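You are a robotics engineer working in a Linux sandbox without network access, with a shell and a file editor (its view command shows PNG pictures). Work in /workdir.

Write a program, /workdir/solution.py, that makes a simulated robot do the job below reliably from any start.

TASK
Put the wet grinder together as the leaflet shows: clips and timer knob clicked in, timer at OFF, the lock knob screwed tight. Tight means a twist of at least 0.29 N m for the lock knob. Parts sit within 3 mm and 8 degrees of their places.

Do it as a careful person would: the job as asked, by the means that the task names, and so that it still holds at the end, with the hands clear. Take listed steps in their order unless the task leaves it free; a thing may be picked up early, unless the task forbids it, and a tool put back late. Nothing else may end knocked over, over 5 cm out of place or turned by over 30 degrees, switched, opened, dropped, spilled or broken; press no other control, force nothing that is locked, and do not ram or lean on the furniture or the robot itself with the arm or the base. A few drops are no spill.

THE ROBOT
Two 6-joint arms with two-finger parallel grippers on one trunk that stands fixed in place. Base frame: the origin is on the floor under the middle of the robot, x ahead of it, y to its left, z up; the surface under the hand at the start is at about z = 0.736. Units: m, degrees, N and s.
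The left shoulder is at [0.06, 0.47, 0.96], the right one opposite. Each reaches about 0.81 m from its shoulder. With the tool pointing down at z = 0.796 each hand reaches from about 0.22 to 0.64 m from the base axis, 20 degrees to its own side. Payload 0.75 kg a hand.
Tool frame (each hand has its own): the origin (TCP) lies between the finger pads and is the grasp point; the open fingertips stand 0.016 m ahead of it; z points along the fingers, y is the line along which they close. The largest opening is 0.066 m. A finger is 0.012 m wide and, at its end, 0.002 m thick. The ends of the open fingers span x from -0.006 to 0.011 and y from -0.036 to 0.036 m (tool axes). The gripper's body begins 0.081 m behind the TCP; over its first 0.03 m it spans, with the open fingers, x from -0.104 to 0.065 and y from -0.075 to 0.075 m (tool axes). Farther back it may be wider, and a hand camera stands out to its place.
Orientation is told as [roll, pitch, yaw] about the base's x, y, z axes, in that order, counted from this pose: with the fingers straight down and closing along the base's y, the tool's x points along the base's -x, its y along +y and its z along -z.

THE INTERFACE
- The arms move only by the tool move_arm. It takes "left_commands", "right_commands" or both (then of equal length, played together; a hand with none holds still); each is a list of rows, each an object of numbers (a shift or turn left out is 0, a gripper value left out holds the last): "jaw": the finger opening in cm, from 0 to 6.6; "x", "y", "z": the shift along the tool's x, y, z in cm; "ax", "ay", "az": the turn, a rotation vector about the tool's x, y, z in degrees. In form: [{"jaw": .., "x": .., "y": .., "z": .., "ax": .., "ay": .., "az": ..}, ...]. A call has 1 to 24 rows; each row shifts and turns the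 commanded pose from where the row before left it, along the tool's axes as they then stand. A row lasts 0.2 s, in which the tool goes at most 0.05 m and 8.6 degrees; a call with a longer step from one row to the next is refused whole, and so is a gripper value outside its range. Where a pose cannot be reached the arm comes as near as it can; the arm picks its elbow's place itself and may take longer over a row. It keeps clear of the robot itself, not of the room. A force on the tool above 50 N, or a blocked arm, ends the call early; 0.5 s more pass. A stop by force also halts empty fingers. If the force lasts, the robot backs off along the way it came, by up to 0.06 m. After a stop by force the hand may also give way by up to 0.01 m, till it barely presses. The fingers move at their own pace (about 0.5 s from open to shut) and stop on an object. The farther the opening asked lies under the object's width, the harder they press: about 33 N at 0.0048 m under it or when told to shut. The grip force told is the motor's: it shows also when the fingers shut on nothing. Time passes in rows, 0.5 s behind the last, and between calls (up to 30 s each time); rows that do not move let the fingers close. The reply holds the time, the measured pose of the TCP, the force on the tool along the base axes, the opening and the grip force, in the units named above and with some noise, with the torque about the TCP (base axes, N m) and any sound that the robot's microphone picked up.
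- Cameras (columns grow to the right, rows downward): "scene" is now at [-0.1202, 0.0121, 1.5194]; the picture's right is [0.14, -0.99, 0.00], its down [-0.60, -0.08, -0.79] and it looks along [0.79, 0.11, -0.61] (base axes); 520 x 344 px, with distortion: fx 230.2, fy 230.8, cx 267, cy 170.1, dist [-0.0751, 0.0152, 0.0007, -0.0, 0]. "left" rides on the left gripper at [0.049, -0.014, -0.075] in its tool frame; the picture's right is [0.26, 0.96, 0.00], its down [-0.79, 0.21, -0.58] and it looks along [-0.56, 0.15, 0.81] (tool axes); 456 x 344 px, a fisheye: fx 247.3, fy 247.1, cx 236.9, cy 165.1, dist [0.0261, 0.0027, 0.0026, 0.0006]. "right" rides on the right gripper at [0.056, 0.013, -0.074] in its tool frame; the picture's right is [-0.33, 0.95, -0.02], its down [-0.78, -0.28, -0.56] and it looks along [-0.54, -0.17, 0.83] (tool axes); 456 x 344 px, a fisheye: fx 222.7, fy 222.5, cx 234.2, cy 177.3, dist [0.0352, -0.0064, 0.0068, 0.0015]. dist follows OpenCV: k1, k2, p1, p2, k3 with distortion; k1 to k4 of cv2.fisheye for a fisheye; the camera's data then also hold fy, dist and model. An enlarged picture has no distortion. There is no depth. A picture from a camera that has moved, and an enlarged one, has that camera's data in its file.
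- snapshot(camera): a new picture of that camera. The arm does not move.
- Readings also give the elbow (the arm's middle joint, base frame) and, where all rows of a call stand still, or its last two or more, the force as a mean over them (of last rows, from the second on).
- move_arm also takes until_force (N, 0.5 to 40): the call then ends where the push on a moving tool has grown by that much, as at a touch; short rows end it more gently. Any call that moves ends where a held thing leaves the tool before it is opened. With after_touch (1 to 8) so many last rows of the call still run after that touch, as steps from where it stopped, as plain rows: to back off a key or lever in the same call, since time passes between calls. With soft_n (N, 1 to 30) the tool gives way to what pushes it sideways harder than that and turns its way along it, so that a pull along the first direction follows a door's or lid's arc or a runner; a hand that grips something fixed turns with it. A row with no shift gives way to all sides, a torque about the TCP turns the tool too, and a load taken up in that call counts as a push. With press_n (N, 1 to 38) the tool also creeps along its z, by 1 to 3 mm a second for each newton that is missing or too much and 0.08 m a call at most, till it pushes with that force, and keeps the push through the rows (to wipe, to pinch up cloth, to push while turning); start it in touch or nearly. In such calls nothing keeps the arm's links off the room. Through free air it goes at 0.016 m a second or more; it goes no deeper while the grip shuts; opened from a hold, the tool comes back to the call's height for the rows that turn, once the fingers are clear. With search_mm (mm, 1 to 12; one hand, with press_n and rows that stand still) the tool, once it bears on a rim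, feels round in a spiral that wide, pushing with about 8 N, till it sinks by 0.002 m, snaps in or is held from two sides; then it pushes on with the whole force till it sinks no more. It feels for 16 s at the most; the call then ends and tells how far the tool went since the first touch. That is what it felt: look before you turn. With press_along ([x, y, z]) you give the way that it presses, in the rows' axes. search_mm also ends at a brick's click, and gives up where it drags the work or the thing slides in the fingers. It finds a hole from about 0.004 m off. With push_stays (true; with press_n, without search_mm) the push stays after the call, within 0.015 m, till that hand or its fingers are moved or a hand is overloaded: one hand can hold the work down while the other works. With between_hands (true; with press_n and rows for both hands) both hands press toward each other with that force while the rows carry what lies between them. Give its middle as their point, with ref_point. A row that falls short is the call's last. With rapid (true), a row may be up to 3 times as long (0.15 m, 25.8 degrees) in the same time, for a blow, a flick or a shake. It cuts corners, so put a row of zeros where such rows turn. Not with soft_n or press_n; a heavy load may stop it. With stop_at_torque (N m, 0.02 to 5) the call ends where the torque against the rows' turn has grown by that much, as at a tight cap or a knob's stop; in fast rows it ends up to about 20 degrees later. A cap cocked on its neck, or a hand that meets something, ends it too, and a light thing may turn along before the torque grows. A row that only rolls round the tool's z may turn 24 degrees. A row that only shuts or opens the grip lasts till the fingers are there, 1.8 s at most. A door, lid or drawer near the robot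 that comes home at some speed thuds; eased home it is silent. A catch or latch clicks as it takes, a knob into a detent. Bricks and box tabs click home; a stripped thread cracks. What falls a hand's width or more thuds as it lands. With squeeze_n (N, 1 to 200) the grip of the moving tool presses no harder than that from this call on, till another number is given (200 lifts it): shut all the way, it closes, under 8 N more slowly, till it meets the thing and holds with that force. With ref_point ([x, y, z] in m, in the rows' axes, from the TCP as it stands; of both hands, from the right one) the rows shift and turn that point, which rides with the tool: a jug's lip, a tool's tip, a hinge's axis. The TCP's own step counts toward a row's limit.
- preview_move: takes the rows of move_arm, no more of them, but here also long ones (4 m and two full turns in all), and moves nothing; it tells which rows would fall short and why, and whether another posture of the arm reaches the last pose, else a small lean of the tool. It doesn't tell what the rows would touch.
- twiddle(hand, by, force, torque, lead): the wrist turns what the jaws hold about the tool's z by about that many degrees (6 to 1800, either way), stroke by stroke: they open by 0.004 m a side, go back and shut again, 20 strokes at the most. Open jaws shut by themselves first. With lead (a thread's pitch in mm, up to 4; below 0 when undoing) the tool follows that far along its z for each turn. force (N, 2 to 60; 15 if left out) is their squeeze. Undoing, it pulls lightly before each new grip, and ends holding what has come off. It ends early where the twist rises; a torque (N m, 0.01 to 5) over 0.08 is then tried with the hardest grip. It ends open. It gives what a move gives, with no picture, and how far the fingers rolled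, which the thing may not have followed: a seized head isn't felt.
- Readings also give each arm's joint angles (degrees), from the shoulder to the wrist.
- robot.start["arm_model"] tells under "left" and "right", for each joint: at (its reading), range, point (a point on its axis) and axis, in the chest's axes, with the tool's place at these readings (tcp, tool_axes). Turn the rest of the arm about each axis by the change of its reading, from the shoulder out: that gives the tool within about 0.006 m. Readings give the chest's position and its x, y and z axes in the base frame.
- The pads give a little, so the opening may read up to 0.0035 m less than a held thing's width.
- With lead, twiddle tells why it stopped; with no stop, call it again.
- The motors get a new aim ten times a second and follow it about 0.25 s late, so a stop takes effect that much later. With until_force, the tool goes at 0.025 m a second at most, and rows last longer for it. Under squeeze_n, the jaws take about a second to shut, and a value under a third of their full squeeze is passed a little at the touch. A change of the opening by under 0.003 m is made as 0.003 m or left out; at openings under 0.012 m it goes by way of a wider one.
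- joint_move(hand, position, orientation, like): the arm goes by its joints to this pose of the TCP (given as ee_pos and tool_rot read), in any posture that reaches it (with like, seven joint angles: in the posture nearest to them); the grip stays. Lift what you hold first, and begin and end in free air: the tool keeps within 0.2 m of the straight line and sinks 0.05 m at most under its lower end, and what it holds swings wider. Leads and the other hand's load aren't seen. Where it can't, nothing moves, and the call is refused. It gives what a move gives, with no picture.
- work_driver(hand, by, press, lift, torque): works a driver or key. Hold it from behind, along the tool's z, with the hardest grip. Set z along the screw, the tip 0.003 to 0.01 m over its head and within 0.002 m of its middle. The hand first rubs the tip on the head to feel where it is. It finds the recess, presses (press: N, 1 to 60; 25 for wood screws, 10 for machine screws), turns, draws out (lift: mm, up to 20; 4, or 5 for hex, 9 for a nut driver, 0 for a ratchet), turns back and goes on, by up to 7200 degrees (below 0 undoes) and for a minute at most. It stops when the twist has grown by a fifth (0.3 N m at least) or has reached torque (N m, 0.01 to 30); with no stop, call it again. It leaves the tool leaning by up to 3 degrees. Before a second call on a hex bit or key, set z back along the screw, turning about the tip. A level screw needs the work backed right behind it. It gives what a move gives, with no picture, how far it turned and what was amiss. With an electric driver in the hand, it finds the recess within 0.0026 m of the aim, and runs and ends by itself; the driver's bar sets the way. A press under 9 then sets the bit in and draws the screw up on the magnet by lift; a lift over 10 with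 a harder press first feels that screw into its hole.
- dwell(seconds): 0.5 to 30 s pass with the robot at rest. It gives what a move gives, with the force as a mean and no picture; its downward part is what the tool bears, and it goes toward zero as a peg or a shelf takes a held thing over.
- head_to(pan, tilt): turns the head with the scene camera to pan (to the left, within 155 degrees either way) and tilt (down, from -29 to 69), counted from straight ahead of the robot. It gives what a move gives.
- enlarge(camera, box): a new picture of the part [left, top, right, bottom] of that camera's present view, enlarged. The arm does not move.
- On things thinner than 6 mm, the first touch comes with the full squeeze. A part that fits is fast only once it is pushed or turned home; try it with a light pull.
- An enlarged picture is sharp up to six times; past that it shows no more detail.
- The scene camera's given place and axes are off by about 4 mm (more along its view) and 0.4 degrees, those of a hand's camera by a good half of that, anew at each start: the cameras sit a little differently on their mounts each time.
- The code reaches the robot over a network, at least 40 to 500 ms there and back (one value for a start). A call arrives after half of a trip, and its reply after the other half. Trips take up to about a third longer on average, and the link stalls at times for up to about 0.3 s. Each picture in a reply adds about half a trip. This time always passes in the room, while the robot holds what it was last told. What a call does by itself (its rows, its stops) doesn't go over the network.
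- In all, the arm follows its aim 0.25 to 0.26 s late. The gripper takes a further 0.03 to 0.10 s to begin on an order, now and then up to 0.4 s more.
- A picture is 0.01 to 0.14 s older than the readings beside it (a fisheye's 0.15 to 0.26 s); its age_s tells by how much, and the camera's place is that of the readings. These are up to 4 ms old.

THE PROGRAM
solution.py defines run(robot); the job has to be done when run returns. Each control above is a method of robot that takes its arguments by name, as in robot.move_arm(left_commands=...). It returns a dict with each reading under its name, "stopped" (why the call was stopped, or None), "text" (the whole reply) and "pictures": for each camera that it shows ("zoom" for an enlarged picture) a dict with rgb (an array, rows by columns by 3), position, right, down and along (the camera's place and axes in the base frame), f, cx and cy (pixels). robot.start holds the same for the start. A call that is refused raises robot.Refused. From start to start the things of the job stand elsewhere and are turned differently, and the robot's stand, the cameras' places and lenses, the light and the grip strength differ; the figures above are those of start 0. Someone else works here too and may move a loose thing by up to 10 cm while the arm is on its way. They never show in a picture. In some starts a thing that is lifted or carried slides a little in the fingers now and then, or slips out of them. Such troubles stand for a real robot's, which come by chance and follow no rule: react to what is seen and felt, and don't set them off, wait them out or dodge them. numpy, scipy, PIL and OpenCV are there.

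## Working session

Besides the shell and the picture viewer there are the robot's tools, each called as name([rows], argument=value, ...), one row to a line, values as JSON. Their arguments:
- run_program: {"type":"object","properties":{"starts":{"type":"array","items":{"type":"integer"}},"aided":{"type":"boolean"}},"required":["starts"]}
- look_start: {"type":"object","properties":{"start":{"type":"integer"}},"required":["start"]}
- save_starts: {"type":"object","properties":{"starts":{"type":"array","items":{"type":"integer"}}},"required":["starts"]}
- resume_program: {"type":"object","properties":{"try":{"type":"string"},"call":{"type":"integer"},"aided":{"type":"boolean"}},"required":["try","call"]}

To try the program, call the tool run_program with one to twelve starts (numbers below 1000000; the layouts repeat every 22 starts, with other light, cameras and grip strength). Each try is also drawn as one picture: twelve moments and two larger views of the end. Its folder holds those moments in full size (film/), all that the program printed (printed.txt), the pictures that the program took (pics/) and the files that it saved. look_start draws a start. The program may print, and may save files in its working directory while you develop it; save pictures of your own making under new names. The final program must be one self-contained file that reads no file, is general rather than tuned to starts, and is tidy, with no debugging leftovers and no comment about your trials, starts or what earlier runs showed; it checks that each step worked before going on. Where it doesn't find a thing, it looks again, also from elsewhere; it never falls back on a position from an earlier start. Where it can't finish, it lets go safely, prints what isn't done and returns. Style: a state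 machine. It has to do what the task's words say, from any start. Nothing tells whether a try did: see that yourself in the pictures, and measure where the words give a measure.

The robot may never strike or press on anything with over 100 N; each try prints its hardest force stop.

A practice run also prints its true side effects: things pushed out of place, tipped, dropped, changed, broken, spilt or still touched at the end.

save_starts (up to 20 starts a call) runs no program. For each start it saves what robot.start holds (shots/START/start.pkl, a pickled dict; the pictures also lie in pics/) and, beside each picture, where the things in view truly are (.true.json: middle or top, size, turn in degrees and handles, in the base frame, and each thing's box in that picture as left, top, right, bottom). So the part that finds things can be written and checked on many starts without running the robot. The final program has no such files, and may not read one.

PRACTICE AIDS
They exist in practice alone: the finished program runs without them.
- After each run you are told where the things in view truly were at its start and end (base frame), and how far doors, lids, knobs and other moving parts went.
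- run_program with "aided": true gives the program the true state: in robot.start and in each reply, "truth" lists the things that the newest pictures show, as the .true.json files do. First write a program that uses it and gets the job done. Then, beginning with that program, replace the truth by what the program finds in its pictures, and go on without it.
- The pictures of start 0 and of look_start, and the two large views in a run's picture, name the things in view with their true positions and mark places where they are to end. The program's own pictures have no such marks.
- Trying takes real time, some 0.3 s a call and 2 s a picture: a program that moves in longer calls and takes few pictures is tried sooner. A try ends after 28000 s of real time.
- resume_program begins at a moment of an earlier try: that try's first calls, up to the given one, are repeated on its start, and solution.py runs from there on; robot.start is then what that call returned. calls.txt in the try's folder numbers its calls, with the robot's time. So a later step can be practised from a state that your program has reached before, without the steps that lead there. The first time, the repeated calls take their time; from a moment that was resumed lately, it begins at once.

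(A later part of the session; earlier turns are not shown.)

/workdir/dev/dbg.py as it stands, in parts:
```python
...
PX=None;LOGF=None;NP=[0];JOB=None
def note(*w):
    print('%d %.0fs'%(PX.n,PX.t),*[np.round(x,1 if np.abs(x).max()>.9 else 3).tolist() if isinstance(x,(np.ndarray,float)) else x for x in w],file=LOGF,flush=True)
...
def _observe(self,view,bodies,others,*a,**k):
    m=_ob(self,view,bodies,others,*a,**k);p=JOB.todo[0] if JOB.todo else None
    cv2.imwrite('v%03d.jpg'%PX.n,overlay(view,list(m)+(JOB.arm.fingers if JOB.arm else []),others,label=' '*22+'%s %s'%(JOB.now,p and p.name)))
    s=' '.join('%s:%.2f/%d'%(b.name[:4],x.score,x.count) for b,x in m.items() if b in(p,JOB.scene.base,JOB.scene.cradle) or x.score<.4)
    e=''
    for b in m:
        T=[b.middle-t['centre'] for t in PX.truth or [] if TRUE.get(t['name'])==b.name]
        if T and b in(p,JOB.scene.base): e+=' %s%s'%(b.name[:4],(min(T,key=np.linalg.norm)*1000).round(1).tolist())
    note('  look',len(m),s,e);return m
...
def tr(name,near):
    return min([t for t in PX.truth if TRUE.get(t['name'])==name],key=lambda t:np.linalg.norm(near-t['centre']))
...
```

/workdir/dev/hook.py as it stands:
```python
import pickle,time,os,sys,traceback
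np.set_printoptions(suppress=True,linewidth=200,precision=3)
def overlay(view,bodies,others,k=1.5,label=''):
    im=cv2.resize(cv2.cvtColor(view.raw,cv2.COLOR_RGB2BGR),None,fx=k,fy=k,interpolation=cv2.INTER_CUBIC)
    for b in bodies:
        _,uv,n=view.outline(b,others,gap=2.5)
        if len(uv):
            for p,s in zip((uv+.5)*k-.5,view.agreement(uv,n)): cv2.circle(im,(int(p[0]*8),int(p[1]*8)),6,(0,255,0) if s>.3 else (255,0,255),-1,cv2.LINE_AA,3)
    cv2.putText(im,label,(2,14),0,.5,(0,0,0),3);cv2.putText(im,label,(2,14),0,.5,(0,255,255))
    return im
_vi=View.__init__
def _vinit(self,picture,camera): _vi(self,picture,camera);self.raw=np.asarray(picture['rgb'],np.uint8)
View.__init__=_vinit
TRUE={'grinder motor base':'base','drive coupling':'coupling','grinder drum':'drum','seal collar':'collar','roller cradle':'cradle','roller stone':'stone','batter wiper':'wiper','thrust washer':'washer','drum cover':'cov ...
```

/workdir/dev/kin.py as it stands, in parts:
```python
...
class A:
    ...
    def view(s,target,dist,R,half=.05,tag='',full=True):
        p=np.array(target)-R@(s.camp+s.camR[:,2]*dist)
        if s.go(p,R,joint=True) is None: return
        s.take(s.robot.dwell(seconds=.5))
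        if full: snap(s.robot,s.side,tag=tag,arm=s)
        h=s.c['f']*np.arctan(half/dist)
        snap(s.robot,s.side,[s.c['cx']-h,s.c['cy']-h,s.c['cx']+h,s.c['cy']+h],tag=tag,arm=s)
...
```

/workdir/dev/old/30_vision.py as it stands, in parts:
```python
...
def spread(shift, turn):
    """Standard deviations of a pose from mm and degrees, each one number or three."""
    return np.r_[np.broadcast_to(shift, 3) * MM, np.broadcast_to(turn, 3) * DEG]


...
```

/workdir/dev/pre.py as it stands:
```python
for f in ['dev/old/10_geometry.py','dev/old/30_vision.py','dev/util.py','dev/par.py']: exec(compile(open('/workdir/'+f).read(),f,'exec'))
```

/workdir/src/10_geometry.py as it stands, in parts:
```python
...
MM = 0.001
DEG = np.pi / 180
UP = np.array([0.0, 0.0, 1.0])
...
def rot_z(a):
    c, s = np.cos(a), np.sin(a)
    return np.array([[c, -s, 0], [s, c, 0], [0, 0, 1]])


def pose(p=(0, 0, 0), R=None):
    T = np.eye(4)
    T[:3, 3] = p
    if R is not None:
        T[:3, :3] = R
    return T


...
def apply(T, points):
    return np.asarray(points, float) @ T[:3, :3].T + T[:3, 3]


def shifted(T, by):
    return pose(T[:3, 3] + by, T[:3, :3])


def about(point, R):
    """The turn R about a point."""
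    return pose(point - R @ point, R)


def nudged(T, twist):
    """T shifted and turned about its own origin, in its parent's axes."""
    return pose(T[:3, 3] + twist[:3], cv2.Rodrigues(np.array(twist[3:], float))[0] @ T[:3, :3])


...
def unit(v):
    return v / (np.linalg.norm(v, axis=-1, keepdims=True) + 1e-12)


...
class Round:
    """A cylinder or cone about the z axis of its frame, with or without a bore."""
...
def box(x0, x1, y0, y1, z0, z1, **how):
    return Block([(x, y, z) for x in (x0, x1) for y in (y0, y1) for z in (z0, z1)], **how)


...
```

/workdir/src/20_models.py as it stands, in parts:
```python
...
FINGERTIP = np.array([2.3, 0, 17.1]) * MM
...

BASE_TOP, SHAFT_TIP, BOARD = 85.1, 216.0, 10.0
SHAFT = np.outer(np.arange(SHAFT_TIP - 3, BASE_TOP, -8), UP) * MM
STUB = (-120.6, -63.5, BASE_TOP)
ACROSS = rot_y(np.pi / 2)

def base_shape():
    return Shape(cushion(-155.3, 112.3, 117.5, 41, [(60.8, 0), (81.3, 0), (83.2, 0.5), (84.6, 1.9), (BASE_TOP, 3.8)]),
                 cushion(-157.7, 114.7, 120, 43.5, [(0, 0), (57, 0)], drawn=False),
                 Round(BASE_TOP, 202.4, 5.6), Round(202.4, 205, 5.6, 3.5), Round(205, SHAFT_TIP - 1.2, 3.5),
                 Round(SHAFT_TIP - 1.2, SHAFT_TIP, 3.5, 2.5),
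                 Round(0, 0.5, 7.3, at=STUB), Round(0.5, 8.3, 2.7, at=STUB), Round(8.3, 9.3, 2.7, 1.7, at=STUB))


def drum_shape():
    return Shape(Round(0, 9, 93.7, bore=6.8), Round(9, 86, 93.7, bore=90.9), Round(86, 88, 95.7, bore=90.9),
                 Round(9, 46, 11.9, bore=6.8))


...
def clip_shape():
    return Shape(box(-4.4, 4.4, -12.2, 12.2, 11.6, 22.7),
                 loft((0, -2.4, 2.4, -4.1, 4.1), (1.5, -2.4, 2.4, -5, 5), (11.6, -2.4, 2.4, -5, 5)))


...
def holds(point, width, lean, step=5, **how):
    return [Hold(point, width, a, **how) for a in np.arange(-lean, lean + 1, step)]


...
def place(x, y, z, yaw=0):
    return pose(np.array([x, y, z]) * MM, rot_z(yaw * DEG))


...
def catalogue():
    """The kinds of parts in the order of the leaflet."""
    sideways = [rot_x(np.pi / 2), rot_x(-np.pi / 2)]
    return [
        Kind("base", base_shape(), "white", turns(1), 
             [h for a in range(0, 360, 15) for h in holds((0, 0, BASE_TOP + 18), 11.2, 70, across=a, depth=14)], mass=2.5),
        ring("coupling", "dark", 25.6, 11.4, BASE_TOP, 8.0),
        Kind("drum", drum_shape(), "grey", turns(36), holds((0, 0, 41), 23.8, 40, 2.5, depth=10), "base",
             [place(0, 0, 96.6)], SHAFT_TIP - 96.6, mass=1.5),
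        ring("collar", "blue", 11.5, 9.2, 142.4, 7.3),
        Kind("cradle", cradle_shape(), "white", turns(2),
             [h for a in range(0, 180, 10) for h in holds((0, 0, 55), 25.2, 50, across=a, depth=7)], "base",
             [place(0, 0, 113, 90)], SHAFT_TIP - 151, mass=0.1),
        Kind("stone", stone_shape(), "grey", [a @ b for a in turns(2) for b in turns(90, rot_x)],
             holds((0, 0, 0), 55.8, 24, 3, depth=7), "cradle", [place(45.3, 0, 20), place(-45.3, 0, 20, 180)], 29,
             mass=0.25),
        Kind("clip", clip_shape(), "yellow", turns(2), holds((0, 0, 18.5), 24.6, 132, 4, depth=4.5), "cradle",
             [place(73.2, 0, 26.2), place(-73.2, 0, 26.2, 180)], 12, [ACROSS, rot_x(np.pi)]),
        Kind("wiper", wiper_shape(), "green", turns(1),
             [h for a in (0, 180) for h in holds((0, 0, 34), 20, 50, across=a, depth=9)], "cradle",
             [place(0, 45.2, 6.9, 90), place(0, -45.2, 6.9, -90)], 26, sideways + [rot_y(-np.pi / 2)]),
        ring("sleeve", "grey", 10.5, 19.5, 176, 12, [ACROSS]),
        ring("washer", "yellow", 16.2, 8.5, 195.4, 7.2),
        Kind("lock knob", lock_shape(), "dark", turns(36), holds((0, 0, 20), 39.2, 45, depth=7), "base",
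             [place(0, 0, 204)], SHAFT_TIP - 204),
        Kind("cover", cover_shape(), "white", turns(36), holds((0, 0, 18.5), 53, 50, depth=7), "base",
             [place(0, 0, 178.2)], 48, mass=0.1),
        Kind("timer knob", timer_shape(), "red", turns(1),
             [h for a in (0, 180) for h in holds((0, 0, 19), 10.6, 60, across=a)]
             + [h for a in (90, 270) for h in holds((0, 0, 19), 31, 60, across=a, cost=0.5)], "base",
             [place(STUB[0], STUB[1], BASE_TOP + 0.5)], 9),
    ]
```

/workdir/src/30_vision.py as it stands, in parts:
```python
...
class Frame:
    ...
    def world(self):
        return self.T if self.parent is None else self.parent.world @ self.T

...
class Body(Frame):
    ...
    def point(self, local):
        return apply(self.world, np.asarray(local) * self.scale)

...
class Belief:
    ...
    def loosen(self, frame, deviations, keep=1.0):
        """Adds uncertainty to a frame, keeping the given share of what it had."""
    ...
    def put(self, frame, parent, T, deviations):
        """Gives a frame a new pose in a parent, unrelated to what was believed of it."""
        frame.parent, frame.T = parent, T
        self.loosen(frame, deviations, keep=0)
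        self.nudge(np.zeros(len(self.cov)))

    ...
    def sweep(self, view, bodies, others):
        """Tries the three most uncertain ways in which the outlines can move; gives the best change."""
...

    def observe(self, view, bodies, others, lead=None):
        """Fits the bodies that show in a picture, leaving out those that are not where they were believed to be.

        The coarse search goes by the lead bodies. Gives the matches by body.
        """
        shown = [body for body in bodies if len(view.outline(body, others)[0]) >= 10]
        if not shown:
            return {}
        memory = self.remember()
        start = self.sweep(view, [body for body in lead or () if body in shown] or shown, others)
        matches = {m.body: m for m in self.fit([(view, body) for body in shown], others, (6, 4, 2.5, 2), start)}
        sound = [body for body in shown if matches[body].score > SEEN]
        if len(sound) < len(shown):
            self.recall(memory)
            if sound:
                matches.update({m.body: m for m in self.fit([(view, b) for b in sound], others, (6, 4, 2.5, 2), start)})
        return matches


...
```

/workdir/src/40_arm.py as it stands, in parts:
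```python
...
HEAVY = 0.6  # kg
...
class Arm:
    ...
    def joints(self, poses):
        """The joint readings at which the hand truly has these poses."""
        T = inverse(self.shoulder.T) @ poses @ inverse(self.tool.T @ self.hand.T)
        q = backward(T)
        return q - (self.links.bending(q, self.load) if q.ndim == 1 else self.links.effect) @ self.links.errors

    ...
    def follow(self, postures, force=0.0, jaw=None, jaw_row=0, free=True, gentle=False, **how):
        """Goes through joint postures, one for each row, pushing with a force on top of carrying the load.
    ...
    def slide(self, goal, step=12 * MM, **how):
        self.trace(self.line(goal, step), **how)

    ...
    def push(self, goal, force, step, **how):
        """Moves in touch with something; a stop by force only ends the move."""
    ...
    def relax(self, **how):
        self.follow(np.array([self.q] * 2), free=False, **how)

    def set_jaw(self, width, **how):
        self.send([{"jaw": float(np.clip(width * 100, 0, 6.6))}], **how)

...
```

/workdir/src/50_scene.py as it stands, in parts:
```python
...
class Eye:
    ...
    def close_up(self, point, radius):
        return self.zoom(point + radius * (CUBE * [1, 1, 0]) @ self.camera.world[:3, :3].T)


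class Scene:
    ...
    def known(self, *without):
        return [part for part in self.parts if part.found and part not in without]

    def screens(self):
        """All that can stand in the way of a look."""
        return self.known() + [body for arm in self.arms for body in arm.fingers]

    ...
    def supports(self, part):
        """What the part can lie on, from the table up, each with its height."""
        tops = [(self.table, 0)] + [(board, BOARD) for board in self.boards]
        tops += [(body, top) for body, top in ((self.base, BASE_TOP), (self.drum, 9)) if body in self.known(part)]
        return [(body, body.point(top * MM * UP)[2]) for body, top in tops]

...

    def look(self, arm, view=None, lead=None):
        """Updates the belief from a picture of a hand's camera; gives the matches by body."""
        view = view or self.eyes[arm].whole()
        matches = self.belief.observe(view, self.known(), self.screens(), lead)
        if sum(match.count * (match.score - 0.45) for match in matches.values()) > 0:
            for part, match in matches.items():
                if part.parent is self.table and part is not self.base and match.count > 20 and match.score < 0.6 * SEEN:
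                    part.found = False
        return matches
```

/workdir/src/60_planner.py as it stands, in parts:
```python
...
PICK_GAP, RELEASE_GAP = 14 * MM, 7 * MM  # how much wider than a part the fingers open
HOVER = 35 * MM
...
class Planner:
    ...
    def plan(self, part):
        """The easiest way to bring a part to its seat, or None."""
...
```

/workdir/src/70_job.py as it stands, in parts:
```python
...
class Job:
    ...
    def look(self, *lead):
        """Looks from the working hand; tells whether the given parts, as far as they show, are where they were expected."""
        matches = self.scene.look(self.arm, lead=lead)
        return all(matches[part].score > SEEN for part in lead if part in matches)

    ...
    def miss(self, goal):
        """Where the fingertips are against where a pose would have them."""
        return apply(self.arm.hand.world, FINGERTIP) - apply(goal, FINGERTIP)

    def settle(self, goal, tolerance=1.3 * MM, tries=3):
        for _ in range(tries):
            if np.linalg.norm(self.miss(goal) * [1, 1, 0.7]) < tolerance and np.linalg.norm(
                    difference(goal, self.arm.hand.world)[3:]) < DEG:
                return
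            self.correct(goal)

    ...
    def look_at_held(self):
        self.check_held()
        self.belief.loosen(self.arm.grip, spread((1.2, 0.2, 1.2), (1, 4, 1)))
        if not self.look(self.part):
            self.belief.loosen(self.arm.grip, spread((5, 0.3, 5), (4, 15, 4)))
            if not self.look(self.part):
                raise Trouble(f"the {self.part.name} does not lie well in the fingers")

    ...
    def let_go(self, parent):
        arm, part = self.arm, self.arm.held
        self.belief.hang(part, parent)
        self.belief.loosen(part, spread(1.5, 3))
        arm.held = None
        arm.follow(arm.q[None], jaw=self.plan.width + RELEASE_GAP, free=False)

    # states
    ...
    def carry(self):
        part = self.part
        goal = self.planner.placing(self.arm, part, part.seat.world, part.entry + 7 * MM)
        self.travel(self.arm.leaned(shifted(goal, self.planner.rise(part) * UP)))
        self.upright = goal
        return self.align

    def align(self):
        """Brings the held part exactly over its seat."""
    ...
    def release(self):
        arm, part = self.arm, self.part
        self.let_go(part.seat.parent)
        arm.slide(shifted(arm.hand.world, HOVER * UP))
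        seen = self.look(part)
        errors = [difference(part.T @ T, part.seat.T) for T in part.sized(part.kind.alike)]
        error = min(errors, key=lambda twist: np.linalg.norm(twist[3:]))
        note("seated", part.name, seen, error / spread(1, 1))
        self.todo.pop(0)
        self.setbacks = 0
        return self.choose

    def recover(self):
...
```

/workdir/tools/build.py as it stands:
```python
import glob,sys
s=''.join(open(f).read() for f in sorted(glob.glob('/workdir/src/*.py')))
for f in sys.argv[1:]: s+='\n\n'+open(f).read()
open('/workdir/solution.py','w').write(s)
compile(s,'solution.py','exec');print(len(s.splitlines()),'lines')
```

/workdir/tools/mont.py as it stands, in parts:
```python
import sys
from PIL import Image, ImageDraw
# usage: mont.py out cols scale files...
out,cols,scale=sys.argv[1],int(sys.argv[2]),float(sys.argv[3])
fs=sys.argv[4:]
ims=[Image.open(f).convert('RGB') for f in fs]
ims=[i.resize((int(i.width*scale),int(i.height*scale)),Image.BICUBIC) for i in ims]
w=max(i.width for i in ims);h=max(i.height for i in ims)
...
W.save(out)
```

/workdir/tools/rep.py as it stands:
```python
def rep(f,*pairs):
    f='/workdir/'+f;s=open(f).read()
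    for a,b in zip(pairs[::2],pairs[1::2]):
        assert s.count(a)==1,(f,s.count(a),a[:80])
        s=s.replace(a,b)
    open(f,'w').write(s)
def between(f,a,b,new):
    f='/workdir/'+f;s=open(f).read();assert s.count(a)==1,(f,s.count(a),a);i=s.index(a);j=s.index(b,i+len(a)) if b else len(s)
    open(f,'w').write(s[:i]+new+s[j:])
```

```bash
cd /workdir && cat $(ls -d runs/* | tail -1)/log.txt | cut -c1-220
```

```text
221 349s SOUND ['heard: pop']
222 349s pull [0.9, 1.5, 9.4] [-0.5, -0.9, -7.6] TRUE [71.9, 1.0, 16.0] 180.0 2 0 -112.0
230 357s held [0.1, 0.9, -0.2] [-16.5, -19.7, 0.1] TRUE [75.4, 0.3, 8.0] 182.0 1 0 -112.0
232 360s 18 [-0.0, 1.0, -3.9] [4.8, 8.9, 14.3]
233 360s 24 [-0.3, 0.9, -4.2] [11.2, 14.0, 25.5]
234 361s 28 [-0.2, 0.9, -4.2] [2.1, 2.4, 21.3]
235 362s 32 [-0.6, 0.9, -4.3] [5.7, 6.8, 26.8]
236 363s 36 [-0.9, 0.3, -4.7] [-3.4, -2.7, 25.9]
237 364s 40 [-1.7, -0.7, -7.1] [-8.2, -12.0, 24.1]
238 366s the right arm was stopped: stopped in row 2 (right hand): the force on the tool 
238 366s 44 [-1.7, -0.4, -6.8] [-6.7, -8.6, 0.2]
239 366s pressed [-1.7, -0.4, -6.8] [-6.7, -8.6, 0.2] TRUE [77.1, 0.1, 5.0] 181.0 9 3 -113.0
243 369s pull [-1.1, -0.4, 9.9] [1.0, 2.2, -7.9] TRUE [75.4, 0.3, 22.0] 180.0 10 0 -112.0
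251 377s held [-0.5, 0.2, 1.9] [-4.0, -3.9, 0.3] TRUE [75.8, -0.7, 8.0] 185.0 0 0 -112.0
253 379s 18 [-0.4, -0.0, -2.2] [1.8, 0.0, 15.2]
254 380s 24 [-0.3, 0.4, -2.3] [6.1, 6.0, 23.1]
255 381s 28 [-0.4, 0.4, -3.1] [10.0, 10.7, 25.9]
256 382s 32 [-0.6, 0.0, -4.6] [9.6, 11.6, 28.2]
257 383s 36 [-0.9, 0.3, -6.0] [9.8, 13.0, 32.9]
258 384s SOUND ['heard: snap']
258 384s 40 [-0.9, 1.0, -7.4] [2.3, 2.1, 30.9]
259 384s pressed [-0.9, 1.0, -7.4] [2.3, 2.1, 30.9] TRUE [74.8, 0.3, 4.0] 181.0 2 3 -113.0
262 387s pull [-2.7, 0.7, 2.2] [-20.0, -24.1, -11.6] TRUE [74.3, -1.0, 11.0] 180.0 3 3 -113.0
268 392s held [-1.1, -0.3, 0.8] [5.5, 5.6, 6.3] TRUE [75.4, 0.3, 6.0] 180.0 1 1 -112.0
270 394s 18 [-0.7, -0.4, -1.2] [-10.6, -14.9, 9.8]
271 395s 24 [-0.7, -0.3, -1.2] [-0.2, -2.9, 19.4]
272 396s 28 [-0.9, -0.2, -1.8] [6.9, 7.4, 25.4]
273 397s 32 [-1.0, -0.3, -2.6] [8.2, 8.2, 27.6]
274 398s 36 [-1.1, -0.3, -3.0] [-3.5, -5.5, 26.0]
275 399s 40 [-1.1, -0.6, -4.1] [6.4, 6.6, 31.7]
276 400s 44 [-1.4, -1.0, -5.5] [7.0, 7.1, 34.0]
277 401s 48 [-1.3, -1.0, -5.8] [6.9, 6.5, 37.8]
278 401s pressed [-1.3, -1.0, -5.8] [6.9, 6.5, 37.8] TRUE [75.8, 0.7, 3.0] 181.0 3 3 -113.0
280 404s SOUND ['heard: pop']
281 404s pull [-0.3, -0.3, 9.1] [-10.1, -11.9, -6.1] TRUE [74.5, 1.2, 18.0] 180.0 2 0 -113.0
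288 411s held [-0.5, -0.5, 2.2] [17.8, 22.6, 1.1] TRUE [74.8, -1.0, 8.0] 181.0 1 0 -112.0
290 413s 18 [-1.2, 0.1, -1.7] [-0.8, -4.0, 11.6]
291 414s 24 [-1.2, 0.1, -1.9] [-3.7, -7.2, 15.4]
292 415s 28 [-1.8, -0.0, -2.4] [-6.7, -9.6, 16.8]
293 416s 32 [-2.3, -0.8, -4.6] [10.3, 11.2, 27.8]
294 417s 36 [-2.6, -0.7, -5.6] [9.2, 11.9, 31.2]
295 418s 40 [-2.7, -1.0, -6.6] [-3.8, -7.2, 28.2]
296 419s 44 [-3.5, -1.0, -7.6] [-7.3, -11.0, 29.4]
297 420s 48 [-3.8, -0.9, -7.8] [13.1, 16.3, 44.0]
298 420s pressed [-3.8, -0.9, -7.8] [13.1, 16.3, 44.0] TRUE [77.0, -0.8, 4.0] 182.0 6 3 -114.0
```

```bash
cd /workdir && cat > /tmp/x.py <<'E'
import glob
RESUME=glob.glob('/workdir/runs/033_start9/ck_*END.pkl')[0]
def AFTER(J):
    arm,part,sc=J.arm,J.part,J.scene
    def show(w):
        sc.eyes[arm].close_up(part.seat.at+.012*UP,.03)
        c,k=tr(part.kind.on,part.at),tr(part.name,part.at)
        note(w,J.miss(goal)/MM,arm.force,'TRUE',rot_z(-c['yaw']*DEG)@(np.array(k['centre'])-c['centre'])*1000,k['yaw']-c['yaw'],k['tilt'],c['tilt'],c['yaw'])
    goal=g0=shifted(arm.hand.world,1.5*MM*UP)
    out=unit((goal[:3,3]-sc.base.at)*[1,1,0])
    top=part.seat.at+.025*UP
    note('tip-top',(apply(g0,FINGERTIP)-top)/MM)
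    for spin,off in ((0,3),(0,-3),(90,0),(90,-2.5),(90,2.5)):
        goal=g0
        arm.push(shifted(goal,9*MM*UP),0,4*MM)
        if 'pop' not in arm.heard: arm.push(shifted(goal,12*MM*UP),4*UP,4*MM)
        arm.push(shifted(goal,1*MM*UP),0,4*MM)
        arm.set_jaw(.033)
        arm.push(shifted(goal,25*MM*UP),0,8*MM);show('rest')
        goal=about(top+off*MM*out,rot_z(0))@pose(top+off*MM*out,g0[:3,:3]@rot_z(spin*DEG))@pose(-FINGERTIP)
        arm.slide(shifted(goal,10*MM*UP),jaw=0);J.settle(shifted(goal,10*MM*UP),MM)
        arm.push(shifted(goal,-3*MM*UP),-5*UP,4*MM)
        F=-5*UP;s=[]
        for f in (20,26,30,34,38,42,46):
            G=-f*UP
            arm.push(np.array([arm.joints(shifted(goal,J.miss(goal)[2]*UP))]*2),np.linspace(F,G,3)[1:],4*MM);F=G
            note(f,J.miss(goal)@out/MM,J.miss(goal)[2]/MM,arm.force)
            if 'snap' in arm.heard or np.linalg.norm(arm.force)>44 or arm.aim is None: break
        show((spin,off));arm.relax()
        arm.push(shifted(goal,15*MM*UP),0,8*MM)
        arm.slide(shifted(g0,22*MM*UP),jaw=.034);arm.slide(g0);arm.set_jaw(0)
E
python tools/build.py dev/hook.py dev/dbg.py /tmp/x.py
```

```text
2030 lines
```

resume_program(try="033_start9", call=220, aided=true)

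```text
start 9: the program ran to its end; ended at 466 s after 97 calls; force stops 0; side effects: wg clip0 is still touched; picture: runs/035_start9/film.png
truly, at the start (base frame, m): grinder motor base middle [0.464, -0.025, 0.851], turned -105.0 degrees; drive coupling middle [0.319, -0.24, 0.756], turned 156.0 degrees; grinder drum middle [0.374, 0.299, 0.795], turned -61.0 degrees; seal collar middle [0.306, -0.312, 0.755], turned 138.0 degrees; roller cradle middle [0.594, -0.287, 0.783], turned 132.0 degrees; roller stone middle [0.469, -0.258, 0.778], turned 94.0 degrees; batter wiper middle [0.614, -0.399, 0.772], turned 120.0 degrees; roller stone middle [0.475, -0.333, 0.779], turned 80.0 degrees; batter wiper middle [0.425, -0.375, 0.772], turned 2.0 degrees; thrust washer middle [0.301, -0.396, 0.755], turned -64.0 degrees; drum cover middle [0.64, 0.259, 0.763], turned -22.0 degrees; axle clip middle [0.368, -0.277, 0.762], turned 25.0 degrees; axle clip middle [0.404, -0.306, 0.762], turned 40.0 degrees; lock knob middle [0.331, -0.439, 0.765], turned 145.0 degrees; timer knob middle [0.365, -0.399, 0.763], turned -122.0 degrees; parts board middle [0.474, -0.347, 0.747], turned -86.0 degrees
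truly, at the end (base frame, m): grinder motor base middle [0.38, -0.016, 0.851], turned -106.0 degrees; grinder drum middle [0.401, -0.021, 0.881], turned -54.0 degrees; seal collar middle [0.401, -0.022, 0.89], turned 97.0 degrees; roller cradle middle [0.402, -0.022, 0.89], turned -112.0 degrees; roller stone middle [0.385, -0.062, 0.878], turned 68.0 degrees; batter wiper middle [0.614, -0.399, 0.772], turned 120.0 degrees; roller stone middle [0.419, 0.02, 0.878], turned 67.0 degrees; batter wiper middle [0.426, -0.375, 0.772], turned 2.0 degrees; pressure sleeve middle [0.509, 0.346, 0.76], turned -59.0 degrees; thrust washer middle [0.301, -0.396, 0.755], turned -64.0 degrees; drum cover middle [0.64, 0.259, 0.763], turned -22.0 degrees; axle clip middle [0.373, -0.091, 0.895], turned 72.0 degrees; axle clip middle [0.405, -0.306, 0.762], turned 40.0 degrees; lock knob middle [0.331, -0.439, 0.765], turned 145.0 degrees; timer knob middle [0.365, -0.399, 0.763], turned -122.0 degrees; parts board middle [0.475, -0.347, 0.747], turned -86.0 degrees
left: ['clip']
```

```bash
cd /workdir && cat $(ls -d runs/* | tail -1)/log.txt | cut -c1-220
```

```text
220 347s tip-top [0.6, 0.6, -11.3]
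221 349s SOUND ['heard: pop']
225 353s rest [-0.5, 0.0, 24.5] [-0.3, -0.9, -7.8] TRUE [74.1, 0.8, 8.0] 185.0 0 0 -112.0
228 357s 20 0.843 -3.4 [-7.7, -12.1, 21.6]
229 358s 26 1.5 -3.8 [1.3, 1.0, 22.3]
230 359s SOUND ['heard: snap']
230 359s 30 1.7 -4.4 [-16.2, -21.5, 26.2]
231 359s (0, 3) [-0.3, -1.7, -4.4] [-16.2, -21.5, 26.2] TRUE [75.0, -0.1, 3.0] 183.0 2 3 -111.0
238 367s SOUND ['heard: pop']
242 372s rest [0.8, 0.3, 24.4] [-0.9, -0.8, -8.0] TRUE [75.4, 0.3, 8.0] 182.0 0 0 -112.0
248 378s 20 -0.179 -4.5 [8.9, 12.6, 19.0]
249 379s 26 0.8 -5.1 [-10.8, -11.3, 14.4]
250 380s 30 1.4 -5.7 [11.0, 17.1, 31.6]
251 381s 34 1.8 -6.0 [-11.1, -14.5, 31.3]
252 382s 38 1.9 -6.1 [-4.2, -2.9, 37.4]
253 383s 42 2.0 -6.3 [0.6, 1.3, 43.9]
254 384s 46 2.0 -6.3 [-13.8, -15.0, 40.7]
255 384s (0, -3) [-0.6, -1.9, -6.3] [-13.8, -15.0, 40.7] TRUE [77.6, 0.1, 3.0] 185.0 21 3 -112.0
266 397s rest [1.2, 1.6, 28.5] [0.7, -0.5, -6.4] TRUE [77.8, 1.0, 8.0] 181.0 0 0 -111.0
269 403s 20 1.9 -5.2 [11.0, 13.1, 20.4]
270 404s 26 2.3 -6.2 [-6.2, -7.5, 25.0]
271 405s 30 2.2 -6.4 [11.2, 14.9, 31.5]
272 406s 34 2.2 -6.4 [-7.6, -9.7, 24.7]
273 407s 38 2.1 -6.5 [1.2, 1.8, 31.8]
274 408s 42 2.1 -6.7 [10.8, 14.3, 40.8]
275 408s (90, 0) [-0.8, -1.9, -6.7] [10.8, 14.3, 40.8] TRUE [78.2, 0.0, 2.0] 179.0 4 4 -111.0
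286 423s rest [-0.6, -0.2, 24.6] [0.3, -0.5, -7.3] TRUE [74.1, 0.8, 8.0] 179.0 0 0 -112.0
292 432s 20 1.2 -4.5 [12.5, 18.3, 14.7]
293 433s 26 0.418 -5.3 [-12.9, -15.4, 21.1]
294 434s 30 1.9 -5.1 [12.5, 16.0, 20.9]
295 435s SOUND ['heard: snap']
295 435s 34 0.284 -5.8 [-10.7, -12.1, 28.5]
296 435s (90, -2.5) [-0.8, 0.0, -5.8] [-10.7, -12.1, 28.5] TRUE [75.4, -1.1, 3.0] 178.0 2 3 -111.0
302 445s SOUND ['heard: pop']
306 449s rest [-0.8, 0.7, 25.3] [-0.2, -0.2, -7.4] TRUE [75.6, 1.2, 8.0] 185.0 0 0 -111.0
309 456s 20 1.7 -4.8 [6.8, 8.2, 8.7]
310 456s 26 1.0 -5.3 [1.8, 3.2, 23.5]
311 458s SOUND ['heard: snap']
311 458s 30 1.9 -6.3 [5.8, 9.2, 29.1]
312 458s (90, 2.5) [-1.0, -1.6, -6.3] [5.8, 9.2, 29.1] TRUE [76.0, -1.1, 3.0] 184.0 7 3 -110.0
```

```bash
cd /workdir; cat dev/ba.py | head -70; ls runs/027_start9/pics | head -30 | tr '\n' ' '; cat runs/027_start9/pics/$(ls runs/027_start9/pics | grep 'right.json' | tail -1)
```

```text
exec(open('/workdir/dev/pre.py').read())
from scipy.spatial import cKDTree
def dimjac(v,c,pts,uv,nn,alt):
    eye=c.local(v.camera.at)
    def rows(s):
        x=np.vstack([s.lines[:,:6]]+[q.limbs(eye)[:,:6] for q in s.solids]);return x[:,:3],x[:,3:]
    p0,d0=rows(c.shape);i0=cKDTree(p0).query(pts)[1];d=d0[i0];Jd=[]
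    for s in alt:
        p1,d1=rows(s)
        if len(p1)==len(p0) and np.abs(p1[i0]-pts).max()<.00025: j=i0
        else: dist,j=cKDTree(np.c_[p1,abs(d1)*.003]).query(np.c_[pts,abs(d)*.003])
        e=p1[j]-pts
        dm=unit(d+d1[j]*np.sign((d*d1[j]).sum(1))[:,None]);e-=dm*(e*dm).sum(1)[:,None];e[np.linalg.norm(e,axis=1)>.00025]=0
        Jd.append(((v.project(c.point(pts+e))-v.project(c.point(pts)))*nn).sum(1)/.1)
    return np.array(Jd).T
def bundle(fit,B,span,names,FIXED={},maxpx=.0012):
    keys=[(n,k) for n in names for k in PAR[n] if k not in FIXED.get(n,[])]
    alt={n:[build(n,{**PAR[n],k:PAR[n][k]+.1}) for m,k in keys if m==n] for n in names}
    M=fit.match(span*MM)
    for _ in range(2): fit.step(M)
    n0=len(fit.prior);N=n0+len(keys);A=np.eye(N)/1.**2;A[:n0,:n0]=fit.prior
    b=np.zeros(N);b[:n0]=-fit.prior@np.concatenate([difference(f.T,T) for f,T in zip(fit.frames,fit.expected)]+[[0]])
    for m in M:
        v,c,pts,uv,nn=m[:5];g,w=fit.residuals(m);w=w/np.hypot(.5,.1*MM/v.pixel_size(c.middle))**2/6
        J=np.zeros((len(pts),N));J[:,:n0]=fit.jacobian(v,c,pts,nn)
        if c.name in names and v.pixel_size(c.middle)<(maxpx*1.5 if c.name in('base','drum','cover') else maxpx*.7): J[:,[n0+i for i,k in enumerate(keys) if k[0]==c.name]]=dimjac(v,c,pts,uv,nn,alt[c.name])
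        u=np.nonzero(np.abs(J).sum(0))[0];J=J[:,u];A[np.ix_(u,u)]+=J.T@(J*w[:,None]);b[u]+=J.T@(g*w)
    dx=np.linalg.solve(A,b);sd=np.sqrt(np.diag(np.linalg.inv(A)))[n0:]
    for k,f in enumerate(fit.frames): f.T=nudged(f.T,dx[6*k:6*k+6])
    for (n,k),x in zip(keys,dx[n0:]): PAR[n][k]=round(float(PAR[n][k]+x),2)
    for n in names:
        s=build(n)
        for c in B:
            if c.name==n: c.shape=s
    return {n:' '.join('%s=%.1f%s'%(k,PAR[n][k],'?' if s>.4 else '') for (m,k),s in zip(keys,sd) if m==n) for n in names}
if __name__=='__main__':
  PAR['drum'].update(lh=3);PAR['cover'].update(z0=7);PAR['base'].update(dh=2)
  L=load('011_start6');shapes={n:build(n) for n in PAR}
  SC=Frame(camera_pose(pic(L[0])));SV=[View(pic(r),SC) for r in L[1:5]]
  TR={(t['name'],tuple(np.round(t['centre'],2))):t for r in L[::-1] for t in r['truth']}
  B=from_truth(list(TR.values()),SV,shapes);print([b.name for b in B],B[0].scale)
  for b in B:
    if b.name=='base': R=rot_z(wrap(yaw_of(b.T),np.pi/2));b.T=pose(b.middle-R@b.shape.middle*b.scale,R)
    b.T0=b.T
  SC.T=nudged(SC.T,np.array([4.874,1.17,4.234,0.142,0.298,-0.082])*spread(1,1))
  cal=pickle.load(open('dev/cal11.pkl','rb'));free={SC:spread(4,.4)};V=list(SV);k=-1;pairs=[];HS=[]
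  MT={}
  for side,e in(('right',[3.346,-1.826,0.505,-0.388,0.215,-0.166]),('left',[1.489,0.023,-2.514,0.017,-0.035,-0.119])):
    r=[r for r in L if r['tag']=='jaw' and r['cam']==side][0];MT[side]=nudged(inverse(readpose(r['read'],side))@camera_pose(pic(r)),np.array(e)*spread(1,1))
  for r in L:
    side=r['cam']
    if r['tag']=='cal': k+=1;H=Frame(cal[k]['T']);free[H]=spread(10,3);HS.append(H)
    if r['tag'] in('cal','zoom'): V.append(View(pic(r),Frame(MT[side],H),fingers(H,r['read'][side+'_gripper_width'])))
  for b in B: free[b]=spread([1,1,.1],[.01,.01,3 if b.shape.period else .01])
  pairs=[(v,b) for v in V for b in B if len(v.outline(b,B)[0])>15 and (v in SV or v.pixel_size(b.middle)<.002)];print(len(pairs))
  f=Fit(pairs,free,B)
  for span in(4,3,3,2,2,1.5,1.5,1,1,.7):
    o=bundle(f,B,span,list(PAR),dict(base=['tip']));print(o['base'],flush=True)
  for n in o: print(n,o[n])
  for b in B: print(b.name,(difference(b.T,b.T0)/spread(1,1)).round(1))
  for c,H in zip(cal,HS): c['T']=H.T;c['cov']=f.covariance(H)
  pickle.dump(cal,open('dev/cal11b.pkl','wb'));json.dump(PAR,open('dev/par2.json','w'))
  ims=[]
  for n in PAR:
    O=sorted([(v,b) for v,b in pairs if b.name==n],key=lambda o:-len(o[0].outline(o[1],B)[0]))
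    ims+=[draw(v,[b],B,crop=12,size=390) for v,b in O[:{'base':3,'cradle':4,'drum':2,'wiper':2,'clip':2,'stone':2,'timer':2,'lock':2}.get(n,1)]]
  sheet(ims[:12],4);sheet(ims[12:],4,'/tmp/b.png')
000_left.json 000_left.png 000_right.json 000_right.png 000_scene.json 000_scene.png 004_scene.json 004_scene.png 005_zoom.json 005_zoom.png 006_zoom.json 006_zoom.png 007_zoom.json 007_zoom.png 008_zoom.json 008_zoom.png 009_zoom.json 009_zoom.png 010_zoom.json 010_zoom.png 011_zoom.json 011_zoom.png 013_zoom.json 013_zoom.png 016_left.json 016_left.png 018_left.json 018_left.png 021_left.json 021_left.png {"position": [0.3693, -0.1191, 1.0152], "right": [-0.8743, 0.478, -0.0852], "down": [0.4218, 0.8345, 0.3544], "along": [0.2405, 0.274, -0.9312], "f": 217.7, "cx": 227.0, "cy": 176.8, "fy": 217.5, "dist": [0.0672, -0.0052, 0.0099, 0.0007], "model": "fisheye", "age_s": 0.218}
```

```bash
cd /workdir && PYTHONPATH=tools python - <<'E'
from rep import rep,between
rep('src/20_models.py',
"BASE_TOP, SHAFT_TIP, BOARD = 85.1, 216.0, 10.0","BASE_TOP, SHAFT_TIP, BOARD = 81.8, 215.7, 10.0",
"(-120.6, -63.5, BASE_TOP)","(-120.2, -63.4, BASE_TOP)",
"[(60.8, 0), (81.3, 0), (83.2, 0.5), (84.6, 1.9), (BASE_TOP, 3.8)]","[(57.5, 0), (78, 0), (79.9, 0.5), (81.3, 1.9), (BASE_TOP, 3.8)]",
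"[(0, 0), (57, 0)]","[(0, 0), (55, 0)]",
"Round(BASE_TOP, 202.4, 5.6), Round(202.4, 205, 5.6, 3.5), Round(205, SHAFT_TIP - 1.2, 3.5)","Round(BASE_TOP, 200, 5.6), Round(200, 202.6, 5.6, 3.5), Round(202.6, SHAFT_TIP - 1.2, 3.5)",
"Round(0, 9, 93.7, bore=6.8), Round(9, 86, 93.7, bore=90.9)","Round(0, DRUM_FLOOR, 93.7, bore=6.8), Round(DRUM_FLOOR, 86, 93.7, bore=90.9)",
"Round(86, 88, 95.7, bore=90.9),\n                 Round(9, 46, 11.9, bore=6.8))","\n                 Round(86, 88, 95.7, bore=90.9), Round(DRUM_FLOOR, 47.5, 11.9, bore=6.8))",
"ACROSS = ","DRUM_FLOOR = 13.0\nACROSS = ",
"box(-4.4, 4.4, -12.2, 12.2, 11.6, 22.7)","box(-4.6, 4.6, -12.4, 12.4, 11.6, 22.8)",
'25.6, 11.4, BASE_TOP','25.6, 11.5, BASE_TOP',
"[place(0, 0, 96.6)], SHAFT_TIP - 96.6","[place(0, 0, 93.3)], SHAFT_TIP - 93.3",
"11.5, 9.2, 142.4, 7.3","11.5, 9.5, 141, 7.5",
"[place(0, 0, 113, 90)], SHAFT_TIP - 151","[place(0, 0, 114.1, 90)], SHAFT_TIP - 150.5",
"[place(45.3, 0, 20), place(-45.3, 0, 20, 180)]","[place(44.6, 0, 20), place(-44.6, 0, 20, 180)]",
"holds((0, 0, 18.5), 24.6, 132","holds((0, 0, 19.5), 24.9, 132",
"[place(73.2, 0, 26.2), place(-73.2, 0, 26.2, 180)]","[place(73, 0, 26.4), place(-73, 0, 26.4, 180)]",
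"10.5, 19.5, 176, 12","10.5, 19.2, 177.3, 12","16.2, 8.5, 195.4, 7.2","16.2, 8.6, 196.5, 7.2",
"[place(0, 0, 204)], SHAFT_TIP - 204","[place(0, 0, 205.1)], SHAFT_TIP - 205.1","place(0, 0, 178.2)","place(0, 0, 175)",
"BASE_TOP + 0.5)], 9)","BASE_TOP + 2.4)], 7)")
rep('src/50_scene.py',"(self.drum, 9)","(self.drum, DRUM_FLOOR)","def look(self, arm, view=None, lead=None):","def look(self, arm, lead=(), view=None):",
"matches = self.belief.observe(view, self.known(), self.screens(), lead)",
"""groups = [[part for part in lead if (part is arm.held) == held] for held in (False, True)]
        matches = self.belief.observe(view, self.known(), self.screens(), groups)""")
rep('src/30_vision.py',"others, lead=None):","others, groups):","The coarse search goes by the lead bodies.","The coarse search goes by the given groups of bodies, which move independently.",
"""        start = self.sweep(view, [body for body in lead or () if body in shown] or shown, others)
""","""        groups = [[body for body in group if body in shown] for group in groups]
        start = sum(self.sweep(view, group, others) for group in list(filter(None, groups)) or [shown])
""")
rep('src/70_job.py',
"""        if not self.look(self.part):
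            self.belief.loosen(self.arm.grip, spread((5, 0.3, 5), (4, 15, 4)))""","""        if not self.look(self.part, self.part.seat.parent):
            self.belief.loosen(self.arm.grip, spread((5, 0.3, 5), (4, 15, 4)))""",
"""        arm.held = None
        arm.follow(arm.q[None], jaw=self.plan.width + RELEASE_GAP, free=False)
""","""        if part.mass < HEAVY:
            arm.relax()
        arm.held = None
        arm.follow(arm.q[None], jaw=self.plan.width + RELEASE_GAP, free=False)

    def jolt(self):
        \"\"\"After a touch, the base may have slid and the cradle turned.\"\"\"
        self.belief.loosen(self.scene.base, spread((1, 1, 0), (0, 0, 0.4)))
        if self.scene.cradle not in self.todo:
            self.belief.loosen(self.scene.cradle, spread((0.3, 0.3, 0), (0.3, 0.3, 5)))

    def press(self, goal):
        \"\"\"Presses down harder and harder; tells whether something snapped.\"\"\"
        arm, before = self.arm, 4
        for force in range(14, 50, 4):
            q = arm.joints(shifted(goal, self.miss(goal)[2] * UP))
            arm.push(np.array([q, q]), np.outer([(before + force) / 2, force], -UP), 0)
            note("press", force, self.miss(goal) / MM, arm.force)
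            before = force
            if "snap" in arm.heard or arm.aim is None or np.linalg.norm(arm.force) > 43:
                break
        snapped = "snap" in arm.heard
        arm.relax()
        return snapped
""",
"""                return self.align
        return self.release
""","""                self.jolt()
                return self.align
        if part.name == "timer knob":
            note("snapped", self.press(goal))
        return self.release
""",
"""        seen = self.look(part)
""","""        self.jolt()
        seen = self.look(part, part.seat.parent)
""",
"""        self.todo.pop(0)
        self.setbacks = 0
        return self.choose
""","""        self.belief.put(part, part.seat.parent, nudged(part.seat.T, error * [1, 1, 0, 0, 0, 1]), spread((0.5, 0.5, 0.3), (0.3, 0.3, 1)))
        return self.click if part.name == "clip" else self.tick_off

    def click(self):
        \"\"\"Presses the clip home with the lowest edge of the shut fingertips.\"\"\"
        arm, R = self.arm, self.arm.hand.world[:3, :3]
        tip = FINGERTIP - [np.clip(40 * R[2, 0], -4, 4) * MM, 0, 0]
        goal = pose(self.part.point((-MM, 0, self.part.shape.top)), R) @ pose(-tip)
        arm.slide(shifted(goal, 12 * MM * UP), jaw=0)
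        self.settle(shifted(goal, 12 * MM * UP))
        arm.push(shifted(goal, -2 * MM * UP), -4 * UP, 5 * MM)
        note("snapped", self.press(goal))
        arm.push(shifted(goal, HOVER * UP), 0, 10 * MM)
        arm.set_jaw(0.04)
        self.jolt()
        self.look(self.scene.cradle)
        return self.tick_off

    def tick_off(self):
        self.todo.pop(0)
        self.setbacks = 0
        return self.choose
""")
rep('dev/dbg.py',"    s=' '.join('%s:%.2f","""    pickle.dump(dict(raw=view.raw,lens={k:v for k,v in vars(view).items() if k in('focus','centre','lens','dist')},cam=view.camera.world,scale=self.scale,truth=PX.truth,state=JOB.now,side=JOB.arm and JOB.arm.side,hand=JOB.arm and JOB.arm.hand.world,width=JOB.arm and JOB.arm.width,
        bodies=[(JOB.scene.parts.index(b),b.name,b.world,getattr(b.parent,'name','grip'),m[b].score if b in m else None) for b in bodies]),open('w%03d.pkl'%PX.n,'wb'))
    s=' '.join('%s:%.2f""")
E
echo "STOP=lambda s,p:s=='insert' and p=='lock knob'" > /tmp/x.py; python tools/build.py dev/hook.py dev/dbg.py /tmp/x.py
```

```text
2050 lines
```

run_program(starts=[9], aided=true)

```text
start 9: the program ran to its end; ended at 351 s after 204 calls; force stops 0; side effects: wg stone1 is still touched; wg drum is still touched; picture: runs/036_start9/film.png
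truly, at the start (base frame, m): grinder motor base middle [0.464, -0.025, 0.851], turned -105.0 degrees; drive coupling middle [0.319, -0.24, 0.756], turned 156.0 degrees; grinder drum middle [0.374, 0.299, 0.795], turned -61.0 degrees; seal collar middle [0.306, -0.312, 0.755], turned 138.0 degrees; roller cradle middle [0.594, -0.287, 0.783], turned 132.0 degrees; roller stone middle [0.469, -0.258, 0.778], turned 94.0 degrees; batter wiper middle [0.614, -0.399, 0.772], turned 120.0 degrees; roller stone middle [0.475, -0.333, 0.779], turned 80.0 degrees; batter wiper middle [0.425, -0.375, 0.772], turned 2.0 degrees; thrust washer middle [0.301, -0.396, 0.755], turned -64.0 degrees; drum cover middle [0.64, 0.259, 0.763], turned -22.0 degrees; axle clip middle [0.368, -0.277, 0.762], turned 25.0 degrees; axle clip middle [0.404, -0.306, 0.762], turned 40.0 degrees; lock knob middle [0.331, -0.439, 0.765], turned 145.0 degrees; timer knob middle [0.365, -0.399, 0.763], turned -122.0 degrees; parts board middle [0.474, -0.347, 0.747], turned -86.0 degrees
truly, at the end (base frame, m): grinder motor base middle [0.372, -0.029, 0.851], turned -106.0 degrees; grinder drum middle [0.392, -0.034, 0.881], turned -59.0 degrees; seal collar middle [0.393, -0.035, 0.89], turned 114.0 degrees; roller cradle middle [0.393, -0.035, 0.89], turned -107.0 degrees; roller stone middle [0.38, -0.077, 0.878], turned 73.0 degrees; batter wiper middle [0.614, -0.399, 0.772], turned 120.0 degrees; roller stone middle [0.409, 0.007, 0.917], turned -108.0 degrees; pressure sleeve middle [0.509, 0.346, 0.76], turned -59.0 degrees; thrust washer middle [0.301, -0.396, 0.755], turned -64.0 degrees; drum cover middle [0.64, 0.259, 0.763], turned -22.0 degrees; axle clip middle [0.368,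 -0.277, 0.762], turned 25.0 degrees; lock knob middle [0.331, -0.439, 0.765], turned 145.0 degrees; parts board middle [0.507, 0.263, 0.745], turned -91.0 degrees; parts board middle [0.474, -0.347, 0.747], turned -86.0 degrees
the stone does not go into its place
left: ['stone']
```

```bash
cd /workdir; cat $(ls -d runs/* | tail -1)/log.txt | grep -v "==\|look\|align\|width" | cut -c1-150
```

```text
30 42s shift [-0.085, 0.01, 0.0]
33 50s at grip [0.488, -0.02, -0.376]
37 56s pulled [-0.085, 0.01, 0.0] [-0.039, -0.006, 0.0] 27.1
40 62s pulled [-0.055, 0.01, 0.0] [-0.039, -0.0, -0.0] 30.0
43 66s pulled [-0.015, 0.01, 0.0] [0.0, 0.0, 0.0] 30.0
46 70s pulled [-0.015, 0.01, 0.0] [0.0, 0.0, 0.0] 30.0
49 75s pulled [-0.015, 0.01, 0.0] [0.0, -0.0, 0.0] 30.0
52 79s shift [-0.015, 0.01, 0.0]
55 84s at grip [0.2, 0.0, -0.9]
59 87s pulled [-0.015, 0.01, 0.0] [0.0, -0.0, -0.0] 24.7
62 92s pulled [-0.015, 0.01, 0.0] [0.0, -0.0, 0.0] 30.0
65 96s pulled [-0.015, 0.01, 0.0] [-0.0, 0.0, -0.0] 30.0
68 100s pulled [-0.015, 0.01, 0.0] [0.0, 0.0, 0.0] 30.0
71 104s pulled [-0.02, 0.005, 0.0] [-0.014, 0.0, 0.0] 30.0
74 109s shift None
74 109s plan coupling right 1.5 145.0 False 0.0
77 117s at grip [0.7, -1.4, 0.2]
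84 129s insert 111.4 [0.6, 1.4, 111.0] [6.4, 7.7, 6.6]
85 132s insert 0.0 [0.7, 1.0, -1.1] [1.9, -0.6, 8.7]
89 136s seated coupling True [0.8, 0.9, -1.7, -0.3, 0.3, -0.1]
89 136s plan drum left 3.9 155.0 False 0.0
95 148s at grip [-0.2, 0.3, -1.1]
98 153s mass -27.3 -6.3
110 198s insert 99.6 [1.6, -0.0, 91.1] [24.5, -34.4, -8.3]
111 202s insert 0.0 [2.1, 0.5, 1.4] [4.0, -4.8, -3.7]
114 205s seated drum True [0.356, -0.673, 0.719, -0.235, -0.147, -0.081]
114 205s plan collar right 0.225 175.0 False 0.0
119 216s at grip [0.295, 0.15, 0.027]
128 229s insert 50.6 [1.1, 0.9, 49.8] [6.8, 8.4, 8.1]
129 231s insert 0.0 [0.5, 0.4, -1.1] [7.2, 7.2, 9.9]
133 235s seated collar True [0.8, 1.5, -0.8, 1.5, -1.5, -0.1]
141 240s plan cradle right 0.245 170.0 False 0.0
145 253s at grip [-0.9, 0.9, -0.9]
152 266s insert 40.9 [1.0, -0.1, 39.0] [14.7, 17.8, 2.3]
153 267s insert 0.0 [0.354, 0.071, -0.162] [8.5, 9.6, 14.5]
157 272s seated cradle False [0.769, 0.408, 0.543, -0.1, 0.224, -0.163]
157 272s plan stone right 0.448 180.0 False 0.0
161 282s at grip [1.2, -0.1, 0.4]
164 285s mass -13.7 1.9
170 297s insert 0.0 [1.4, 1.5, 0.8] [4.6, 6.6, 9.1]
174 300s seated stone True [2.0, -0.2, 0.1, -0.2, 0.3, 0.5]
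174 300s plan stone right 2.6 180.0 False 75.0
178 311s at grip [-0.9, -1.0, -0.1]
181 315s mass -13.6 2.1
191 336s insert 0.0 [7.3, -0.0, 36.6] [-0.1, -3.2, 29.0]
197 343s insert 0.0 [7.3, 0.8, 35.8] [-0.7, -5.5, 29.7]
203 350s insert 0.0 [7.1, 1.1, 35.6] [7.0, 7.6, 33.3]
204 351s TROUBLE the stone does not go into its place
```

```bash
cd /workdir && R=runs/036_start9; sed -n '/^129 /,/^141 .*plan/p;/^153 /,/^157 .*seated/p;/^181 .*carry/,/^192 /p' $R/log.txt | cut -c1-190; python tools/mont.py pics/m1.png 2 1.0 $R/v133.jpg $R/v157.jpg $R/v189.jpg $R/v192.jpg 2>&1 | tail -1;ls $R/v18*
```

```text
129 231s insert 0.0 [0.5, 0.4, -1.1] [7.2, 7.2, 9.9]
129 231s == release collar cpu 40
133 235s   look 4 base:0.41/93 coll:0.77/59  base[1.2, -2.2, -0.5] coll[2.4, -1.5, -1.3]
133 235s seated collar True [0.8, 1.5, -0.8, 1.5, -1.5, -0.1]
133 235s == tick_off collar cpu 40
133 235s == choose cradle cpu 40
133 235s == find cradle cpu 40
141 240s == choose cradle cpu 44
141 240s plan cradle right 0.245 170.0 False 0.0
153 267s insert 0.0 [0.354, 0.071, -0.162] [8.5, 9.6, 14.5]
153 267s == release cradle cpu 48
157 272s   look 5 base:0.20/69 crad:0.75/864  base[1.5, -1.7, -0.6] crad[2.7, -1.9, -0.4]
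157 272s seated cradle False [0.769, 0.408, 0.543, -0.1, 0.224, -0.163]
181 315s == carry stone cpu 55
184 327s == align stone cpu 56
185 327s   look 7 base:0.45/81 crad:0.75/506 ston:0.74/327  base[2.0, -2.1, -0.5] ston[3.8, -2.2, 0.3]
185 327s align [1.7, -0.7, -57.1, -0.7, -0.4, 0.1] [0.287, -0.073, -0.647, -0.156, 0.18, -0.301]
187 330s   look 7 base:0.54/100 crad:0.75/490 ston:0.68/328  base[2.0, -2.1, -0.6] ston[3.2, -2.4, -0.6]
187 330s align [0.7, -2.5, -6.1, -0.6, 0.2, -0.1] [0.56, 0.01, -0.878, 0.098, 0.364, -0.355]
190 333s == insert stone cpu 57
191 336s insert 0.0 [7.3, -0.0, 36.6] [-0.1, -3.2, 29.0]
192 337s == align stone cpu 57
FileNotFoundError: [Errno 2] No such file or directory: 'runs/036_start9/v189.jpg'
runs/036_start9/v185.jpg
runs/036_start9/v187.jpg
```

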